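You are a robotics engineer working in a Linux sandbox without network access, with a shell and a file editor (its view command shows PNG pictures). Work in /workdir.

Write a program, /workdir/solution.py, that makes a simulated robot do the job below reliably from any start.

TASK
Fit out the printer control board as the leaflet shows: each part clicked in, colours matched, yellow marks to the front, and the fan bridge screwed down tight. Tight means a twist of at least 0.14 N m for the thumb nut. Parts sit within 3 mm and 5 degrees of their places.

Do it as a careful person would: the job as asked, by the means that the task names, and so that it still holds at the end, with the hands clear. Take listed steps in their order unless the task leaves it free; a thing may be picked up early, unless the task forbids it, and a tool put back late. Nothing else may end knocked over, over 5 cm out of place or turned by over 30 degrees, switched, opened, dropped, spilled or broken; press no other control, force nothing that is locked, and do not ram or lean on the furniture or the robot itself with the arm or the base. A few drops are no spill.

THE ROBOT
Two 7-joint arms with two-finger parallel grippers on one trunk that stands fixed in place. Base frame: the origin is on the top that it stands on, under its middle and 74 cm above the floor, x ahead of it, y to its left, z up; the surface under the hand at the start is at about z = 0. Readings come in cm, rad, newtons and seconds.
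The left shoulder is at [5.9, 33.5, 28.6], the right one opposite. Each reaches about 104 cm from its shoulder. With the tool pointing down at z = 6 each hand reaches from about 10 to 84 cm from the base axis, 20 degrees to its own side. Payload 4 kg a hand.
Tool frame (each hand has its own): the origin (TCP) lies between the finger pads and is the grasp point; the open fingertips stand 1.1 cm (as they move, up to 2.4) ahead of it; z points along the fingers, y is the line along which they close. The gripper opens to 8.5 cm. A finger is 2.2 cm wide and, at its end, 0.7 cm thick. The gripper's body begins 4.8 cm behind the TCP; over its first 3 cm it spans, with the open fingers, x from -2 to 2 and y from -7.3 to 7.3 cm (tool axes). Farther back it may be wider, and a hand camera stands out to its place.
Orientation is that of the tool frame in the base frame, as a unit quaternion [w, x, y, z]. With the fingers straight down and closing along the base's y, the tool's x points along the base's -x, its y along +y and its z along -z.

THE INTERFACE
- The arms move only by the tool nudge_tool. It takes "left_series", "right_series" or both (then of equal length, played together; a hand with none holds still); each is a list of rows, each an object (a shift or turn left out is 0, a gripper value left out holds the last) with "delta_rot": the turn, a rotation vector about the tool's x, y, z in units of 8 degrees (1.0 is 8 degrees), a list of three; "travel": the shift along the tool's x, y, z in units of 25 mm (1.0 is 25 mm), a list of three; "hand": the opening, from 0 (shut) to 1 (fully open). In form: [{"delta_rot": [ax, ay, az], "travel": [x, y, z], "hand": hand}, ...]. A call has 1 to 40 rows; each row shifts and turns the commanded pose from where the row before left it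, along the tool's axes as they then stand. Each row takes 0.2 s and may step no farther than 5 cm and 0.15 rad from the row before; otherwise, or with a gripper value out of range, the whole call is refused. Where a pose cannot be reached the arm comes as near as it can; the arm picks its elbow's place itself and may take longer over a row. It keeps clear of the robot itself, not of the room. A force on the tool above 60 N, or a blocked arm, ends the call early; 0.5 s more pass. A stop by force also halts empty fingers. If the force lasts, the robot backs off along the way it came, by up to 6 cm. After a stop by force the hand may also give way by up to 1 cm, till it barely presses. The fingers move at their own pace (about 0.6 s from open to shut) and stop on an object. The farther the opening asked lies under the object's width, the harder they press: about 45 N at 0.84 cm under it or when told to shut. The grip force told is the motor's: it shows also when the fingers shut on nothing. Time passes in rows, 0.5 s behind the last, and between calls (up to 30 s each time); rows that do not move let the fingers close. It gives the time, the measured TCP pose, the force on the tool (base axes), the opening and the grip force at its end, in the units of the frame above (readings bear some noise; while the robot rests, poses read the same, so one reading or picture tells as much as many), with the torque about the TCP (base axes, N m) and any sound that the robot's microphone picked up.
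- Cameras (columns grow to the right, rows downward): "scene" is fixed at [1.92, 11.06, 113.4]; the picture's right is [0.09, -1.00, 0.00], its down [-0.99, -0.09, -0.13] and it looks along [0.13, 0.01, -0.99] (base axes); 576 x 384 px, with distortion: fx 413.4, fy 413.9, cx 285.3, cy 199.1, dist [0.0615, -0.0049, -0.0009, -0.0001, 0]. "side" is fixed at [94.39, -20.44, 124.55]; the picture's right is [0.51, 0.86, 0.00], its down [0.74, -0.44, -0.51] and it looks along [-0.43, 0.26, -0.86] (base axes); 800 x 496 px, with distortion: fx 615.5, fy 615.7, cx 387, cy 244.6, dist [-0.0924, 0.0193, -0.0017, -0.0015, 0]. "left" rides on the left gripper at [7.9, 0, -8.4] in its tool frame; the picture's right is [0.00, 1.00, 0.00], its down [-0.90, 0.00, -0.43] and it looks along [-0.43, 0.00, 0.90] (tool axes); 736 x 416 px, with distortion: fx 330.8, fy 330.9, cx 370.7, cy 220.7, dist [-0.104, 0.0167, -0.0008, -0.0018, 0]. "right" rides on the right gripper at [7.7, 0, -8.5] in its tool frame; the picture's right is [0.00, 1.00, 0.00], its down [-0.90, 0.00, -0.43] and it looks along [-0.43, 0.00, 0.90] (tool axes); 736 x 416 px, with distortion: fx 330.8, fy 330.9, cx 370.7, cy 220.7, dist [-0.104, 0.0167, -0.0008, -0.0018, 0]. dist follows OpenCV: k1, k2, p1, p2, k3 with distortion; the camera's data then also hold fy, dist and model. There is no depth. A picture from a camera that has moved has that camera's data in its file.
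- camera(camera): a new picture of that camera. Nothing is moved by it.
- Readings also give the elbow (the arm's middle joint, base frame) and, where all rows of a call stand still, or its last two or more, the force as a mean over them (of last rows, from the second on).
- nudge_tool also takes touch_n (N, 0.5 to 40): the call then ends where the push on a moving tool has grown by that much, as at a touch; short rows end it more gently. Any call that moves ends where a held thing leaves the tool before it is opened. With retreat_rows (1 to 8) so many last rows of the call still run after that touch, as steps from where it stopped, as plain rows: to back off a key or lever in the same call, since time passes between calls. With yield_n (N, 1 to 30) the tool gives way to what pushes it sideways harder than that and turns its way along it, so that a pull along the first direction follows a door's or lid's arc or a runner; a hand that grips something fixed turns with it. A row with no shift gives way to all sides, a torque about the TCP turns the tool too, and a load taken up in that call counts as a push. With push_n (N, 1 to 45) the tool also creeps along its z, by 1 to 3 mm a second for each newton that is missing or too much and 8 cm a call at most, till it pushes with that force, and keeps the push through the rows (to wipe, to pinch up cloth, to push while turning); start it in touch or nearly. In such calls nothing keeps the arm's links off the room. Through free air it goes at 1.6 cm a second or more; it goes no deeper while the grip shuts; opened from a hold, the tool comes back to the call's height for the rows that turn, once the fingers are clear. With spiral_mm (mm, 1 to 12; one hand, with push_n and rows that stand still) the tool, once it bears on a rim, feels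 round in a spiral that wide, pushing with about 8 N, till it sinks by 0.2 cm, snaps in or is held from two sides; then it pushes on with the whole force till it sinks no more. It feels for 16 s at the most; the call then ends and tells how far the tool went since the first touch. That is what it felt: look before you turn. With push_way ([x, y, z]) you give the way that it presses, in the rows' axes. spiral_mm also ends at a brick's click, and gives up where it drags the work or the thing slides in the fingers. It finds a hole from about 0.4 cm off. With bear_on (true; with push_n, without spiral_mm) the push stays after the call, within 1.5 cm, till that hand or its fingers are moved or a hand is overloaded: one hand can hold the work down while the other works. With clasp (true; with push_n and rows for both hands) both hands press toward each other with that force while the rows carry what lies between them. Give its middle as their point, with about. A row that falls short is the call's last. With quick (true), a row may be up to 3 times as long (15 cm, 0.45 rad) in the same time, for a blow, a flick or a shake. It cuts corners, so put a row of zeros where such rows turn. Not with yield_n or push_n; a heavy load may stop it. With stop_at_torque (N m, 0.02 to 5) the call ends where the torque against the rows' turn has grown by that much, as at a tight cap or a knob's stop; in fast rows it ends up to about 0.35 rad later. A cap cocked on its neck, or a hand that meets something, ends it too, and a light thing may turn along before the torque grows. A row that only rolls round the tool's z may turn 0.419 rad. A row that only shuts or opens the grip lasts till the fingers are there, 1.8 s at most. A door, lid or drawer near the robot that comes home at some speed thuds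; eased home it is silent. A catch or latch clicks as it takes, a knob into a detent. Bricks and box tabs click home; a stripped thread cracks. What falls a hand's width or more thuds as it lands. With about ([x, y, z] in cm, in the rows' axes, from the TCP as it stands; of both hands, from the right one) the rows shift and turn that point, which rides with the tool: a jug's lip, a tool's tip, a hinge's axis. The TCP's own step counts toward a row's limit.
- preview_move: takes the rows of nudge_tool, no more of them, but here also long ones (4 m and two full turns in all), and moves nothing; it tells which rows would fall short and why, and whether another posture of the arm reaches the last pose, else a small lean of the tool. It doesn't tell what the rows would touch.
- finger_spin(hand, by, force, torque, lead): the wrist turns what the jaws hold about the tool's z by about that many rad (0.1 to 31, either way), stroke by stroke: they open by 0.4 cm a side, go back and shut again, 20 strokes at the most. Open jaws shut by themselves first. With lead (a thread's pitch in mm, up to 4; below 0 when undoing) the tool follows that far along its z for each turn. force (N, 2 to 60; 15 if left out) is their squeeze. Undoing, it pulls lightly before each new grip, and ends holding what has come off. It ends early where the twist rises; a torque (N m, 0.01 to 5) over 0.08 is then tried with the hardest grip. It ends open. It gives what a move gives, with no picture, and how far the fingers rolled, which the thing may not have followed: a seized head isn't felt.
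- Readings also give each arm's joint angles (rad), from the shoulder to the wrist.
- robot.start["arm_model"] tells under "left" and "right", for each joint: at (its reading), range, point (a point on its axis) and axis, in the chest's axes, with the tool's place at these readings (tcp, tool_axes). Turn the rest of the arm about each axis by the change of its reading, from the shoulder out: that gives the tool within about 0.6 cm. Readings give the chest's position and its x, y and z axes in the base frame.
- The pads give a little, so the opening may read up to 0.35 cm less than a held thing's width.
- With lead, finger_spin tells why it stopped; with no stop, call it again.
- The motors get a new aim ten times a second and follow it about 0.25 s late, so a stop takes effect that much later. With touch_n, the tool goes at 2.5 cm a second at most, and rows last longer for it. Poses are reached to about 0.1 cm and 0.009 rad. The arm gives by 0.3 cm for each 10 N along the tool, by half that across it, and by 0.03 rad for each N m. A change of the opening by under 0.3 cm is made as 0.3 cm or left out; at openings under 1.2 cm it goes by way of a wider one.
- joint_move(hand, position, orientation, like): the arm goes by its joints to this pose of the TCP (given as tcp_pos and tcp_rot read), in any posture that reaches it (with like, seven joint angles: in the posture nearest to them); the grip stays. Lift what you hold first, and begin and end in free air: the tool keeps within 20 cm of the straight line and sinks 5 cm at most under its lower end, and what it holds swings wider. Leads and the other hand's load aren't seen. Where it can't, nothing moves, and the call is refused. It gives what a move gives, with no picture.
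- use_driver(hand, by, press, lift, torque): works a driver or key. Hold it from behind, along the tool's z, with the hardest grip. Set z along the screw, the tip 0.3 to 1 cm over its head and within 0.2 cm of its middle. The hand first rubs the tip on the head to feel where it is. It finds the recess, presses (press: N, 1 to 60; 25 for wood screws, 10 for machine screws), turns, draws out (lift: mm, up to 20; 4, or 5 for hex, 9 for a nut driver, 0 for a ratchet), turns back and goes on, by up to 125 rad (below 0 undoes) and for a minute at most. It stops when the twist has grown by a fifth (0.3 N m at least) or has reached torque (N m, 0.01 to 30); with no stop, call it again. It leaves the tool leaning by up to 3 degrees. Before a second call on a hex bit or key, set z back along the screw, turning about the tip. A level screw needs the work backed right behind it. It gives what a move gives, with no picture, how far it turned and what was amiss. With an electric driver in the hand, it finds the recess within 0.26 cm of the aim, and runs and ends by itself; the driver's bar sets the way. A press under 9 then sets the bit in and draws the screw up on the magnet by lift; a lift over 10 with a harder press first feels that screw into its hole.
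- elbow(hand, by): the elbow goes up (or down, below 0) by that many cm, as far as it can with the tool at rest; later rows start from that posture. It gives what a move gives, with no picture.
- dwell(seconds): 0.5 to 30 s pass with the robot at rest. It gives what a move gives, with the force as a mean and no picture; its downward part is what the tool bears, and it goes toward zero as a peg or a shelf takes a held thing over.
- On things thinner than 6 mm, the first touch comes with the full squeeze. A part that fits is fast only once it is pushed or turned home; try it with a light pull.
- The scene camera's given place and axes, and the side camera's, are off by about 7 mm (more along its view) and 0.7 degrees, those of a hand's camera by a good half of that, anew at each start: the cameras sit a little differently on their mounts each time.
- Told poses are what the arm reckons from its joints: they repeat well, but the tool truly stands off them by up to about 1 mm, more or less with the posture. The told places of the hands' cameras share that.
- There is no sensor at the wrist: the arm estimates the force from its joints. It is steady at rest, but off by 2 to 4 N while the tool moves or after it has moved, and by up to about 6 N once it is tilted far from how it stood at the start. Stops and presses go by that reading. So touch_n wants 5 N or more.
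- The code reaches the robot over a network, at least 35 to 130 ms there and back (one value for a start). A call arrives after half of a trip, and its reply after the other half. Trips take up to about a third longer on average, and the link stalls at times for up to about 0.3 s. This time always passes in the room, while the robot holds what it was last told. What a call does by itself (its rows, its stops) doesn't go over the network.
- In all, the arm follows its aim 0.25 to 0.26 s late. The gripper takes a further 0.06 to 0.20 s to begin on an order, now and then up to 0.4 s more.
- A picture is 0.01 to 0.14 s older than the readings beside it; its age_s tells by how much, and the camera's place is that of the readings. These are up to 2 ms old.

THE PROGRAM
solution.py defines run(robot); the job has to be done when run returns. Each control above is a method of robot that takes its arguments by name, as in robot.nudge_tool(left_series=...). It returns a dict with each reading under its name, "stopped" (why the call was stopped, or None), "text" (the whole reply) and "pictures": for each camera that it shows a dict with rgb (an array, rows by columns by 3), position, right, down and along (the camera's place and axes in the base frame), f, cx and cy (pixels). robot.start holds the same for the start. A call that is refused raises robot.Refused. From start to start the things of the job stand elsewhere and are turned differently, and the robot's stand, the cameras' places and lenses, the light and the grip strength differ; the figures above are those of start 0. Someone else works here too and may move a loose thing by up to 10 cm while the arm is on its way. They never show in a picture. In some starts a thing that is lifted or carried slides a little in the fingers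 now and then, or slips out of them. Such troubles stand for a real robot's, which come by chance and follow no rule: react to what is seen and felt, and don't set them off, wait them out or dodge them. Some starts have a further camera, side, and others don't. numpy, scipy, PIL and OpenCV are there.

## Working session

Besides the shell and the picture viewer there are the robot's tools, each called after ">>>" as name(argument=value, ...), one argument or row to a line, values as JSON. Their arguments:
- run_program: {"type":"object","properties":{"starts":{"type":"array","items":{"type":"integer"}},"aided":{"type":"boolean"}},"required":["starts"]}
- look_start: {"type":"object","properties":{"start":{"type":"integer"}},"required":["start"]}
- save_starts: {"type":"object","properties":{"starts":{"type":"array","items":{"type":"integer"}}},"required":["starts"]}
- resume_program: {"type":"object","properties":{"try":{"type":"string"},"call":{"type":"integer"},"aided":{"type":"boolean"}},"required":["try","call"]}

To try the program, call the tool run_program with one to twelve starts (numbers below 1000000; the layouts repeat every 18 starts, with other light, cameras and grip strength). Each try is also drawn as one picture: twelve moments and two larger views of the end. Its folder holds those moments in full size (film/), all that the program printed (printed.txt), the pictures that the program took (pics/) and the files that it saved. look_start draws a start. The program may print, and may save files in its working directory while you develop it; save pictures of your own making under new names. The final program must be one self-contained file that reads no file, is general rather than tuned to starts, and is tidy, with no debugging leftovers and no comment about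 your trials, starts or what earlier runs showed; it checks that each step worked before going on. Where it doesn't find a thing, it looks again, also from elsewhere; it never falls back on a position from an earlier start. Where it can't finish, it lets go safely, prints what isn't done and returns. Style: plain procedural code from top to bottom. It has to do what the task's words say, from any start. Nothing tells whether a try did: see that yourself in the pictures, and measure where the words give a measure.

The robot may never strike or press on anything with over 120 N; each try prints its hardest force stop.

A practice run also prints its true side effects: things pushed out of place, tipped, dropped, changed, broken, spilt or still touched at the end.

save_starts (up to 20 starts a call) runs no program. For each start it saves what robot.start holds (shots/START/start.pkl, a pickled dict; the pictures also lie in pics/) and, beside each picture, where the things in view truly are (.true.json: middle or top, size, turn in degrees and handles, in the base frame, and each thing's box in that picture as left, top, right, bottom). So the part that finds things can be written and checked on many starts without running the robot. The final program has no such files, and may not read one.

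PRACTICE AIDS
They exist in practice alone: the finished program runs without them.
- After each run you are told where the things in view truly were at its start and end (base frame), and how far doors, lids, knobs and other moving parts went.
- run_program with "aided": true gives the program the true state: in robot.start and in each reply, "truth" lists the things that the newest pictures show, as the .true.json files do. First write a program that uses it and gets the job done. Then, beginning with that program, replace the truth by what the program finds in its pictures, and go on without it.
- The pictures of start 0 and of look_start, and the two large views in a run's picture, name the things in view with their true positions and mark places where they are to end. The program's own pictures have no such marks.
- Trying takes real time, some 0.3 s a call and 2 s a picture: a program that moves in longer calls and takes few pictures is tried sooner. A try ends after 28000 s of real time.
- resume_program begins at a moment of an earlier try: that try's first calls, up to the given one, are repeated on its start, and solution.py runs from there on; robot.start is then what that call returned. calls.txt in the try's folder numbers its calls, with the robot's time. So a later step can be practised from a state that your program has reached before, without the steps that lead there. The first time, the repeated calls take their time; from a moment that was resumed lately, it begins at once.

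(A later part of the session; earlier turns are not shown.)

```bash
sed -n 1030,1560p /workdir/solution.py
```

```text
# ---------------------------------------------------------------- the arms

FULL_GAP = 8.5
ARM_BALLS = [(1, 1, 3, 0.0, 7.0)] + [(1, 1, 3, t, 6.3) for t in (0.12, 0.24, 0.36, 0.48)] + \
    [(2, 1, 3, t, 6.0) for t in (0.6, 0.73, 0.86)] + [(3, 3, 5, 0.0, 7.2)] + \
    [(3, 3, 5, t, 5.6) for t in (0.17, 0.33)] + [(4, 3, 5, t, 4.9) for t in (0.47, 0.6, 0.73, 0.86)] + \
    [(5, 5, 6, 0.0, 5.9), (5, 5, 6, 0.25, 5.2), (5, 5, 6, 0.5, 4.4), (6, 5, 6, 0.75, 4.4)]
UPPER_ARM, WRIST = 7, 15
HAND_BALLS = np.array([(0, 0, -14.8, 4.4), (0, 0, -12, 4.4), (0, 1.9, -8.3, 2.9), (0, -1.9, -8.3, 2.9),
                       (0, 0, -6.2, 2.3), (8.1, 0, -9.6, 2.6), (5.4, 0, -11, 1.5), (-4.1, 0, -9, 2.1),
                       (-4.1, 0, -10.9, 2.1)] + [(5.5, y, -14.8, 2.6) for y in (-3, -1, 1, 3)])


def make_hand(name, start):
    model = start["arm_model"][name]
    chest = pose(np.array(start["chest axes"], float).T, np.array(start["chest position"], float))
    points = carry(chest, np.array(model["point"], float))
    link, first, last, share, radius = (np.array(column) for column in zip(*ARM_BALLS))
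    tool_axes = Rotation.from_matrix(np.array(model["tool_axes"], float).T).as_matrix()
    return Record(name=name, axes=unit(np.array(model["axis"], float)) @ chest[:3, :3].T, points=points,
                  at=np.array(model["at"], float), limits=np.array(model["range"], float).T,
                  home=chest @ pose(tool_axes, np.array(model["tcp"], float)), side=np.sign(points[0, 1]),
                  ball_link=link, ball_radius=radius,
                  ball_home=points[first] + share[:, None] * (points[last] - points[first]),
                  mount=np.zeros(6), gains=[], held=None)


def link_frames(hand, joints):
    rots = turn(hand.axes * (joints - hand.at)[..., None])
    steps = pose(rots, hand.points - (rots @ hand.points[..., None])[..., 0])
    return np.stack(list(itertools.accumulate(np.swapaxes(steps, 0, 1), np.matmul)), 1)


def tool_at(hand, joints):
    return link_frames(hand, np.atleast_2d(joints))[:, 6] @ hand.home


def strain(hand, joints):
    """How near each joint is to an end of its range: 0 when far, -1 or 1 at the lower or upper end."""
    zone = np.array([0.8, 0.5, 0.8, 0.4, 0.8, 0.4, 0.6])
    return np.clip(1 - (hand.limits[1] - joints) / zone, 0, 2) - np.clip(1 - (joints - hand.limits[0]) / zone, 0, 2)


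def solve_arm(hand, targets, seeds, rounds=12, wrap=False):
    """Joint angles near the seeds that put the tool at the targets, and whether they do."""
    joints = np.array(seeds, float)
    for step in range(rounds + 1):
        frames = link_frames(hand, joints)
        tool = frames[:, 6] @ hand.home
        error = np.c_[(targets[:, :3, 3] - tool[:, :3, 3]) / 30,
                      turn_vector(targets[:, :3, :3] @ np.swapaxes(tool[:, :3, :3], 1, 2))]
        size = np.linalg.norm(error, axis=1, keepdims=True)
        if step == rounds:
            return joints, (size[:, 0] < 0.004) & (np.abs(strain(hand, joints)).max(1) < 0.85)
        axes = (frames[..., :3, :3] @ hand.axes[..., None])[..., 0]
        points = (frames[..., :3, :3] @ hand.points[..., None])[..., 0] + frames[..., :3, 3]
        slope = np.concatenate([np.cross(axes, tool[:, None, :3, 3] - points) / 30, axes], 2)
        ease = -0.2 * strain(hand, joints) * (step < rounds - 3)
        want = error * np.minimum(1, 0.8 / (size + 1e-9)) - (ease[:, None] @ slope)[:, 0]
        square = np.swapaxes(slope, 1, 2) @ slope + (1e-4 + 0.03 * np.minimum(size, 1))[..., None] * np.eye(6)
        joints = joints + ease + (slope @ np.linalg.solve(square, want[..., None]))[..., 0]
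        if wrap:
            joints[:, ::2] = (joints[:, ::2] + np.pi) % (2 * np.pi) - np.pi
        joints[:, 1::2] = np.clip(joints[:, 1::2], *hand.limits[:, 1::2])


def postures(hand, targets, kinds=4):
    """Several postures for each target: the target's index and the joint angles of each."""
    if not hasattr(hand, "seeds"):
        random = np.random.default_rng(0)
        seeds = random.uniform([-2.6, -0.5, -1.6, 0.3, -2.2, -1.9, 0], [2.6, 1.5, 1.6, 2.5, 2.2, 1.9, 0], (30000, 7))
        frames = link_frames(hand, seeds)
        hand.seeds = seeds[carry(frames[:, 2], hand.points[3:4])[:, 0, 2] > 45]
        hand.seed_tools = tool_at(hand, hand.seeds)
    keys = [np.c_[t[:, :3, 3] - 31 * t[:, :3, 2], 25 * t[:, :3, 2]] for t in (targets, hand.seed_tools)]
    apart = (keys[1] ** 2).sum(1) - 2 * keys[0] @ keys[1].T + 25 * (hand.seeds[:, [2, 4]] ** 2).sum(1)
    nearest = np.argpartition(apart, kinds - 1, axis=1)[:, :kinds - 1]
    seeds = np.concatenate([np.tile(hand.joints, (len(targets), 1, 1)), hand.seeds[nearest]], 1).reshape(-1, 7)
    index = np.repeat(np.arange(len(targets)), kinds)
    rest = np.swapaxes(tool_at(hand, seeds)[:, :3, :3], 1, 2) @ targets[index, :3, :3]
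    roll = np.arctan2(rest[:, 1, 0] - rest[:, 0, 1], rest[:, 0, 0] + rest[:, 1, 1])
    seeds[:, 6] += roll * np.sign(hand.axes[6] @ hand.home[:3, 2])
    joints, reached = solve_arm(hand, targets[index], seeds, 16, wrap=True)
    return index[reached], joints[reached]


def hand_balls(gap, held=None):
    """Balls (x, y, z, radius) in the tool's frame that cover the hand and what it holds."""
    tip, face = finger_tip(gap), gap / 2
    finger = [(x, face + 0.35, tip - 0.35 - 0.6 * k, 0.35) for x in (-0.75, -0.25, 0.25, 0.75) for k in range(6)]
    finger += [(x, face + y, tip, 0) for x in (-1.1, -0.37, 0.37, 1.1) for y in (0, 0.7)]
    finger += [(x, face + 0.95, tip - 1.0 - 0.7 * k, 0.4) for x in (-0.38, 0.38) for k in range(4)]
    finger += [(x, face + y, tip - z, r) for x in (-0.7, 0.7)
               for y, z, r in ((0.9, 4.5, 1.1), (2.3, 4.9, 1.1), (0.3, 6.5, 1.4))]
    finger += [(0, (face + 2.6) * (1 - t) + 5.6 * t, (tip - 5) * (1 - t) - 6.8 * t, 1.9) for t in (0.35, 0.7, 1)]
    balls = [HAND_BALLS, finger, np.array(finger) * [1, -1, 1, 1]]
    if held is not None:
        thing, in_hand = held
        balls.append(np.c_[carry(in_hand, hull_points(thing)), np.full(len(hull_points(thing)), 0.05)])
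    return np.concatenate(balls)


def hull_points(thing):
    """A few points spread over the thing's edges."""
    if "hull" not in thing.cache:
        solid, place, _ = edge_points(thing, 50 * X, 0.25)
        points = thing.middle[solid] + thing.half[solid] * place
        chosen = list(np.unique((points @ sphere_points(40).T).argmax(0)))
        apart = np.linalg.norm(points[:, None] - points[chosen], axis=2).min(1)
        while apart.max() > 0.5 and len(chosen) < 70:
            chosen.append(apart.argmax())
            apart = np.minimum(apart, np.linalg.norm(points - points[chosen[-1]], axis=1))
        thing.cache["hull"] = points[chosen]
    return thing.cache["hull"]


def load_of(hand):
    return None if hand.held is None else (hand.held.thing, hand.held.in_hand)


def arm_balls(hand, joints, balls):
    """Middles (postures x balls x 3) and radii of the balls that cover the arm, then the hand."""
    frames = link_frames(hand, np.atleast_2d(joints))
    links = frames[:, hand.ball_link]
    middles = (links[..., :3, :3] @ hand.ball_home[..., None])[..., 0] + links[..., :3, 3]
    return (np.concatenate([middles, carry(frames[:, 6] @ hand.home, balls[:, :3])], 1),
            np.r_[hand.ball_radius, balls[:, 3]])


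def room_clearance(things, middles, radii, table=True, limit=4.0):
    """The least distance (up to the limit) from each set of balls to the table and the things."""
    flat, flat_radii = middles.reshape(-1, 3), np.tile(radii, len(middles))
    least = np.minimum(flat[:, 2] - flat_radii, limit) if table else np.full(len(flat), limit)
    x, y, z = np.ascontiguousarray(flat.T)
    for thing, frame in things:
        low, high = bounds(thing)
        centre, half = carry(frame, (low + high) / 2), np.abs(frame[:3, :3]) @ (high - low) / 2
        outside = np.maximum(np.maximum(np.abs(x - centre[0]) - half[0], np.abs(y - centre[1]) - half[1]),
                             np.abs(z - centre[2]) - half[2])
        near = np.flatnonzero(outside - flat_radii < least)
        if len(near):
            apart = distance_to(thing, (flat[near] - frame[:3, 3]) @ frame[:3, :3])
            least[near] = np.minimum(least[near], apart - flat_radii[near])
    return least.reshape(len(middles), len(radii)).min(1)


def ball_clearance(middles, radii, others, other_radii):
    """The least distance between two sets of balls, set by set."""
    a, b = middles.astype(np.float32), others.astype(np.float32)
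    square = (a * a).sum(2)[:, :, None] + (b * b).sum(2)[:, None] - 2 * a @ np.swapaxes(b, 1, 2)
    return (np.sqrt(np.maximum(square, 0)) - (radii[:, None] + other_radii).astype(np.float32)).min((1, 2))


def arm_clearance(hand, joints, balls, things, other_arm=None):
    middles, radii = arm_balls(hand, joints, balls)
    own_foot = hand.points[0] + np.outer([-12, -8, -4, 0, 4, 8], Z)
    other_foot = own_foot * [1, -1, 1]
    least = np.minimum.reduce([
        room_clearance(things, middles[:, 2:], radii[2:]),
        ball_clearance(middles[:, WRIST:], radii[WRIST:], middles[:, :UPPER_ARM], radii[:UPPER_ARM]),
        ball_clearance(middles[:, WRIST:], radii[WRIST:], own_foot[None], np.full(6, 4.9)),
        ball_clearance(middles, radii, other_foot[None], np.linspace(4.9, 9, 6))])
    if other_arm is not None:
        least = np.minimum(least, ball_clearance(middles, radii, *other_arm))
    return least


def arm_shapes(hand):
    """Rods that stand for an arm's links where they hide things from a camera."""
    frames = link_frames(hand, hand.joints[None])[0]
    chain = [carry(frames[k], hand.points[k]) for k in (1, 3, 5)] + [carry(hand.tool, -12 * Z)]
    return [(shape([rod("vague", 0, 0, -4, np.linalg.norm(b - a) + 4, width)]), pose(turn_onto(Z, unit(b - a)), a))
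            for a, b, width in zip(chain, chain[1:], (12, 10.5, 9))]


# ---------------------------------------------------------------- moving

class Slipped(Exception):
    """A held part has left the fingers."""


def note_readings(cell, reply):
    for hand in cell.hands:
        if hand.name + "_tcp_pos" in reply:
            w, x, y, z = reply[hand.name + "_tcp_rot"]
            hand.tool = pose(Rotation.from_quat([x, y, z, w]).as_matrix(), np.array(reply[hand.name + "_tcp_pos"]))
            hand.joints = np.array(reply[hand.name + "_joint angles"], float)
            hand.gap = reply[hand.name + "_finger_gap"]
            hand.force = np.array(reply[hand.name + "_contact_force"], float)
    cell.clicks += any(sound in str(reply.get("heard")) for sound in ("snap", "click"))
    for hand in cell.hands:
        if hand.held is not None and hand.gap < 0.12:
            forget(hand.held, hand.tool[:3, 3] * [1, 1, 0])
            hand.held = None
            raise Slipped
    return reply


def forget(part, last_place):
    part.frame, part.last_place, part.failed_grips = None, last_place, []


def rows_through(start, poses, step=4.8, sweep=0.145):
    """Rows that lead the tool from a pose through others, in steps no longer than given."""
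    rows = []
    for end in poses:
        change = inverse(start) @ end
        vector = turn_vector(change[:3, :3])
        count = int(np.ceil(max(np.linalg.norm(change[:3, 3]) / step, np.linalg.norm(vector) / sweep, 1e-6)))
        for k in range(count):
            rows.append({"travel": (change[:3, 3] @ turn(vector * k / count) / count / 2.5).tolist(),
                         "delta_rot": (vector / count / (8 * DEG)).tolist()})
        start = end
    return rows


def play(cell, hand, rows, **options):
    """Send rows to one arm, 40 at a time, till they are done or a call is stopped."""
    for first in range(0, len(rows), 40):
        reply = note_readings(cell, cell.robot.nudge_tool(**{hand.name + "_series": rows[first:first + 40]}, **options))
        if reply["stopped"]:
            if hand.held is not None:
                note_readings(cell, cell.robot.dwell(seconds=0.6))
            break
    return reply


def slide(cell, hand, *poses, step=2.5, **options):
    """Move the tool along straight lines through the poses and let it come to rest."""
    return play(cell, hand, rows_through(hand.tool, poses, step) + [{}, {}], **options)


def settle(cell, hand, target):
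    """Take out what is left between the tool and its target after a move."""
    for _ in range(2):
        if not is_near(hand.tool, target, 0.07, 0.006):
            slide(cell, hand, target)


def set_gap(cell, hand, gap):
    return play(cell, hand, [{"hand": float(np.clip(gap / FULL_GAP, 0, 1))}])


def other_of(cell, hand):
    return cell.hands[hand is cell.hands[0]]


def arm_now(hand):
    return arm_balls(hand, hand.joints, hand_balls(hand.gap, load_of(hand)))


def known_things(cell, without=None):
    """The furniture and every part that is not in a hand, as (thing, pose) pairs."""
    return list(cell.furniture.values()) + [(p.thing, p.frame) for p in cell.parts if p.frame is not None
                                            and p is not without and all(h.held is not p for h in cell.hands)]


def obstacles(cell, without=None):
    return [(t, f) for t, f in known_things(cell, without) if bounds(t)[1][2] > 0.1] + cell.clutter


def fill_path(waypoints, step=0.05):
    pieces = [np.linspace(a, b, int(np.abs(b - a).max() / step) + 2)[1:] for a, b in zip(waypoints, waypoints[1:])]
    return np.concatenate([[waypoints[0]]] + pieces)


def path_is_clear(hand, path, balls, things, other_arm, at_ends, margin):
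    """Whether a path keeps its distance, which may shrink only close to its ends."""
    moved = np.r_[0, np.cumsum(np.abs(np.diff(path, axis=0)).max(1))] * 2 * margin
    needed = np.minimum(margin, np.minimum(at_ends[0] + moved, at_ends[1] + moved[-1] - moved) - 0.3)
    return all((arm_clearance(hand, path[2::every], balls, things, other_arm) >= needed[2::every]).all()
               for every in (6, 1) if len(path) > 2)


def way_out(hand, joints, balls, things, other_arm):
    """Postures that lead step by step from a tight one to where there is more room."""
    steps = [joints]
    for length in (2, 3, 5, 7):
        tools = pose(at=length * sphere_points(30)) @ tool_at(hand, steps[-1])
        moved, reached = solve_arm(hand, tools, np.tile(steps[-1], (len(tools), 1)), 7)
        room = arm_clearance(hand, moved, balls, things, other_arm) + 0.1 * tools[:, 2, 3]
        if reached.any():
            steps.append(moved[reached][room[reached].argmax()])
    return steps[1:]


def overhang(cell, hand, joints):
    """A charge for postures that reach out past the table's edges, where the room is not known."""
    middles, radii = arm_balls(hand, joints, np.array([(0, 0, -3, 7.0)]))
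    return (np.maximum(radii - within_table(cell.table, middles) - 8, 0).max(1) / 5) ** 2


def hazard(cell, places):
    """How bad it would be to lose a part at these places.

    From high up it bounces far, near an edge it is gone, and on the board it is hard to get at."""
    heights, on_board = places[..., 2], np.abs(carry(inverse(cell.board), places)[..., :2]) - bounds(BOARD)[1][:2]
    return (heights / 15) ** 2 + 3 * np.clip((heights + 12 - within_table(cell.table, places)) / 10, 0, 3) + \
        1.5 * np.clip(0.5 - on_board.max(-1) / 6, 0, 1)


def route_cost(cell, hand, route):
    path = fill_path(route, 0.2)
    load = 0 if hand.held is None else hazard(cell, tool_at(hand, path)[:, :3, 3]).mean()
    return np.linalg.norm(np.diff(route, axis=0), axis=1).sum() * (1 + load) + 0.3 * overhang(cell, hand, path).max()


def low_routes(hand, ends):
    """Routes between two postures on which the tool keeps to a straight or bowed line, a little above its ends."""
    shares = np.linspace(0, 1, 9)[:, None]
    seeds, (first, last) = ends[0] + shares * (ends[1] - ends[0]), tool_at(hand, ends)
    rots = np.array([tool_at(hand, seeds)[:, :3, :3],
                     first[:3, :3] @ turn(shares * turn_vector(first[:3, :3].T @ last[:3, :3]))])
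    way = (last - first)[:3, 3]
    bow = np.sin(np.pi * shares) * unit(np.cross(Z, way) + 1e-6)
    lines = np.array([first[:3, 3] + shares * way + up * Z + side * bow
                      for up in (0, 4, 9, 15) for side in (0, 8, -8, 16, -16)])
    targets = pose(rots[:, None], lines).reshape(-1, 4, 4)
    joints, reached = solve_arm(hand, targets, np.tile(seeds, (len(targets) // len(seeds), 1)))
    joints, reached = joints.reshape(-1, len(seeds), 7), reached.reshape(-1, len(seeds))
    return [list(route[good]) for route, good in zip(joints, reached)]


def plan_path(cell, hand, goal, balls, things, other_arm):
    """Waypoints in joint space from the present posture to the goal, or None."""
    ends = np.array([hand.joints, goal])
    tools, at_ends = tool_at(hand, ends), arm_clearance(hand, ends, balls, things, other_arm)
    if at_ends[1] < 0:
        return None
    stages, random = [[[], []]], np.random.default_rng(1)
    for back, up in ((0, 6), (5, 5), (4, 14), (6, 26)):
        raised = pose(at=up * Z) @ tools @ shift(z=-back)
        joints, reached = solve_arm(hand, raised, ends)
        stages.append([[joints[k]] if reached[k] else stages[-1][k] for k in (0, 1)])
    low = [] if hand.held is None else low_routes(hand, ends)
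    for margin in (2.0, 1.0):
        routes = low + [a[0] + b[1] for a, b in itertools.product(stages, stages)]
        for _ in range(40):
            stage = stages[random.integers(len(stages))]
            middle = ends.mean(0) * [1, 0.5, 1, 0.8, 1, 1, 1] + random.normal(0, 0.45, 7)
            routes.append(stage[0] + [np.clip(middle, hand.limits[0] + 0.2, hand.limits[1] - 0.2)] + stage[1])
        routes = {np.array(route).tobytes(): np.array([ends[0]] + route + [goal]) for route in routes}
        for route in sorted(routes.values(), key=lambda r: route_cost(cell, hand, r)):
            if path_is_clear(hand, fill_path(route), balls, things, other_arm, at_ends, margin):
                return route
        out, into = (way_out(hand, end, balls, things, other_arm) for end in ends)
        stages = [[out, into[::-1]]] + [[out, s[1]] for s in stages[:2]] + [[s[0], into[::-1]] for s in stages[:2]]
    return None


def thin_out(tools, step):
    """The indices of the fewest poses that can follow each other as single rows no longer than the step."""
    kept = [0]
    for k in range(2, len(tools)):
        change = inverse(tools[kept[-1]]) @ tools[k]
        if np.linalg.norm(change[:3, 3]) > step or angle_between(change[:3, :3], np.eye(3)) > 0.145:
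            kept.append(k - 1)
    return kept[1:] + [len(tools) - 1]


def elbow_strays(cell, hand, planned, tools):
    """Whether the arm, which picks its own elbow's place on rows, would come closer to something than planned."""
    real = list(itertools.accumulate(tools, lambda joints, tool: solve_arm(hand, tool[None], joints[None], 3)[0][0],
                                     initial=hand.joints))
    room = [arm_clearance(hand, np.array(path), HAND_BALLS[:1], obstacles(cell)) for path in (planned, real[1:])]
    return (room[1] < room[0] - 1).any()


def rows_fall_short(cell, hand, poses):
    poses = np.asarray(poses)[np.unique(np.linspace(0, len(poses) - 1, 40).round().astype(int))]
    reply = cell.robot.preview_move(**{hand.name + "_series": rows_through(hand.tool, poses, 400, 3)})
    return "short" in reply["text"]


def follow(cell, hand, route, target, onward=()):
    """Drive along a route in joint space to the target: by rows where they get there safely, else by joints."""
    path = fill_path(route, 0.01)
    path = path[thin_out(tool_at(hand, path), 4.8 if hand.held is None else 3.2)]
    start, tools = hand.tool, np.r_[tool_at(hand, path)[:-1], [target]]
    if not elbow_strays(cell, hand, path, tools) and not rows_fall_short(cell, hand, list(tools) + list(onward)):
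        reply = slide(cell, hand, *tools, step=4.9)
    else:
        for joints in fill_path(route, 1.2)[1:]:
            tool = tool_at(hand, joints)[0]
            x, y, z, w = Rotation.from_matrix(tool[:3, :3]).as_quat()
            try:
                reply = note_readings(cell, cell.robot.joint_move(
                    hand=hand.name, position=tool[:3, 3].tolist(), orientation=[w, x, y, z], like=joints.tolist()))
            except cell.robot.Refused as refusal:
                return False
            if reply["stopped"]:
                break
    if "force" in str(reply["stopped"]) or "blocked" in str(reply["stopped"]):
        shy_away(cell, hand, np.r_[[start], tools], "force" in reply["stopped"])
    return not reply["stopped"] and is_near(hand.tool, target, 0.6, 0.05)


def shy_away(cell, hand, tools, with_hand):
    """After meeting something on the way: go back a bit. What a hand has met in the open is avoided from now on."""
    stop = np.linalg.norm(tools[:, :3, 3] - hand.tool[:3, 3], axis=1).argmin()
    ahead = carry(tools[min(stop + 1, len(tools) - 1)], -5 * Z)
    if with_hand and room_clearance(known_things(cell), ahead[None, None] * [1, 1, 0], np.zeros(1), False, 12.0) > 10:
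        cell.clutter.append((shape([rod("vague", *ahead[:2], 0, ahead[2], 8)]), pose()))
    slide(cell, hand, *tools[max(stop - 4, 0):max(stop, 1)][::-1])


def is_near(a, b, distance, angle):
    return np.linalg.norm(a[:3, 3] - b[:3, 3]) < distance and angle_between(a[:3, :3], b[:3, :3]) < angle


def effort(cell, hand, joints):
    """Roughly the seconds that it takes to get into postures, plus charges for strained joints and for overhang."""
    away = np.abs(joints - hand.joints) * [2.2, 2.2, 2.0, 1.8, 1.6, 1.4, 1.3]
    return np.linalg.norm(away, axis=-1) + 3 * (strain(hand, joints) ** 2).sum(-1) + overhang(cell, hand, joints)


def make_way(cell, hand, sweep):
    """Move an idle arm as clear as may be of the balls that the other arm will sweep through; whether it can move."""
    balls, things = hand_balls(hand.gap, load_of(hand)), obstacles(cell)
    here = hand.tool[:3, 3]
    places = [here + [x, hand.side * y, z] for x in (-10, 0, 10) for y in (0, 12, 25) for z in (6, 16)]
    places += [(x, hand.side * y, 30) for x, y in ((40, 25), (40, 45), (30, 65), (10, 75), (-15, 70))]
    rolls = [turn(a * Z) @ DOWN for a in np.arange(4) * np.pi / 2] + [hand.tool[:3, :3]]
    targets = np.array([pose(rot, np.array(place, float)) for place in places for rot in rolls])
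    index, joints = postures(hand, targets, 2)
    middles, radii = arm_balls(hand, joints, balls)
    movable = (radii > 2) & (np.arange(len(radii)) > 2)
    apart = ball_clearance(middles[:, movable], radii[movable], *sweep)
    costs = effort(cell, hand, joints) + 5 * np.maximum(6 - apart, 0)
    free = (k for k in np.argsort(costs) if arm_clearance(hand, joints[k], balls, things)[0] > 3.5)
    for k in itertools.islice(free, 5):
        route = plan_path(cell, hand, joints[k], balls, things, arm_now(other_of(cell, hand)))
        if route is not None and follow(cell, hand, route, targets[index[k]]):
            return True
    return False


def way_home(hand):
    """Balls that cover about the space through which an arm gets back to its own side."""
    middles, radii = arm_balls(hand, hand.joints, HAND_BALLS)
    return np.concatenate([middles + hand.side * y * Y for y in range(0, 50, 10)], 1), np.tile(radii, 5)


def go(cell, hand, joints, target, onward=(), may_shoo=True):
    """Bring the tool to the target in the given posture; the other arm makes way if it has to."""
    other = other_of(cell, hand)
    balls, things = hand_balls(hand.gap, load_of(hand)), obstacles(cell)
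    route = plan_path(cell, hand, joints, balls, things, None if may_shoo else arm_now(other))
    if route is None:
        return False
    if may_shoo:
        beyond = solve_arm(hand, np.array(onward), np.tile(joints, (len(onward), 1)))[0] if len(onward) else []
        middles, radii = arm_balls(hand, fill_path(list(route) + list(beyond), 0.12), balls)
        sweep = middles[:, radii > 1].reshape(1, -1, 3), np.tile(radii[radii > 1] + 2.0, len(middles))
        if ball_clearance(*arm_now(other), *sweep)[0] < 2:
            if not make_way(cell, other, sweep) and make_way(cell, hand, way_home(other)):
                make_way(cell, other, sweep)
            route = plan_path(cell, hand, joints, balls, things, arm_now(other))
    return route is not None and follow(cell, hand, route, target, onward)


def go_near(cell, hand, target, may_shoo=True):
    """Go to a target close by without changing the kind of posture."""
    joints, reached = solve_arm(hand, target[None], hand.joints[None])
    return reached[0] and go(cell, hand, joints[0], target, may_shoo=may_shoo)


def reaches(hand, poses, things, balls, least=0.0):
    """Postures for runs of tool poses (runs x poses) that go through without the arm touching anything.

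    Gives the index of the run and the posture at its first pose for each."""
    if not len(poses):
        return np.zeros(0, int), np.zeros((0, 7))
    index, joints = postures(hand, poses[:, 0])
    good, onward = np.ones(len(index), bool), joints
    for k in range(poses.shape[1] if len(index) else 0):
        if k:
            onward, reached = solve_arm(hand, poses[index, k], onward, 7)
            good &= reached
        good &= arm_clearance(hand, onward, balls, things) > least
    return index[good], joints[good]


def go_to_best(cell, options, may_shoo=True):
    """Go to the cheapest of (hand, targets, costs) options that is in reach. Gives the hand and target."""
    choices, things = [], obstacles(cell)
    for hand, targets, costs in options:
        index, joints = postures(hand, targets)
        if len(index):
            clear = arm_clearance(hand, joints, hand_balls(hand.gap, load_of(hand)), things) > 1.0
            totals = np.broadcast_to(costs, len(targets))[index] + effort(cell, hand, joints)
            choices += [(totals[k], hand, joints[k], targets[index[k]]) for k in np.flatnonzero(clear)]
    for _, hand, joints, target in sorted(choices, key=lambda c: c[0])[:8]:
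        if go(cell, hand, joints, target, may_shoo=may_shoo):
            return hand, target
        if len(obstacles(cell)) != len(things):
            break
    return None, None


def make_parts():
    """The parts in the leaflet's order, each with its place on the board and the turns that leave it the same."""
    same = np.eye(4)[None]
    either_way = pose(yaws(2))
    rows = [(colour + " stepper driver", driver_shape(colour), (x, 3.8, SOCKET_TOP), same)
            for colour, x in DRIVER_PLACES.items()]
    rows += [("relay", relay_shape(), (3.0, -0.8, SOCKET_TOP), same),
             ("processor module", processor_shape(), (-1.4, -2.2, SOCKET_TOP), same),
             ("red fuse", fuse_shape("red"), (-7.2, -0.8, SOCKET_TOP), either_way),
             ("blue fuse", fuse_shape("blue"), (-7.2, -4.4, SOCKET_TOP), either_way),
             ("orange terminal block", terminal_shape("orange", 1.51), (7.8, -4.8, 1.0), same),
             ("green terminal block", terminal_shape("green", 2.03), (3.4, -4.8, 1.0), same)]
    spacer, nut, any_way = spacer_shape(), nut_shape(), pose(yaws(8))
    either_end = np.r_[any_way, any_way @ pose(turn(np.pi * X), 3.4 * Z)]
    rows += [(name + " spacer", spacer, (x, 3.8, 0), either_end) for name, x in (("left", -9.2), ("right", 9.2))]
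    rows += [("fan bridge", bridge_shape(), (0, 3.8, 3.4), either_way)]
    rows += [(name + " thumb nut", nut, (x, 3.8, 3.8), any_way) for name, x in (("left", -9.2), ("right", 9.2))]
    return [Record(name=name, thing=thing, place=shift(*place), turns=turns, frame=None, fitted=False,
                   last_place=None, ruled_out=[], failed_grips=[], misses=0, failed_picks=0, set_downs=0,
                   aside=np.zeros(3))
            for name, thing, place, turns in rows]


def make_cell(robot):
    """All that is known about the robot and the table. Until it has been seen, the table counts as piled high."""
    hands = [make_hand(name, robot.start) for name in ("left", "right")]
    trunk = [rod("vague", 0, 0, 0, 5, 10), box("vague", -2, 0, 5, 11, 19, 6.4)]
    for hand in hands:
        trunk += [rod("vague", *hand.points[0, :2], 0, 18, 9.4),
                  box("vague", hand.points[0, 0] - 4, hand.points[0, 1], 0, 10, 4, 6)]
```

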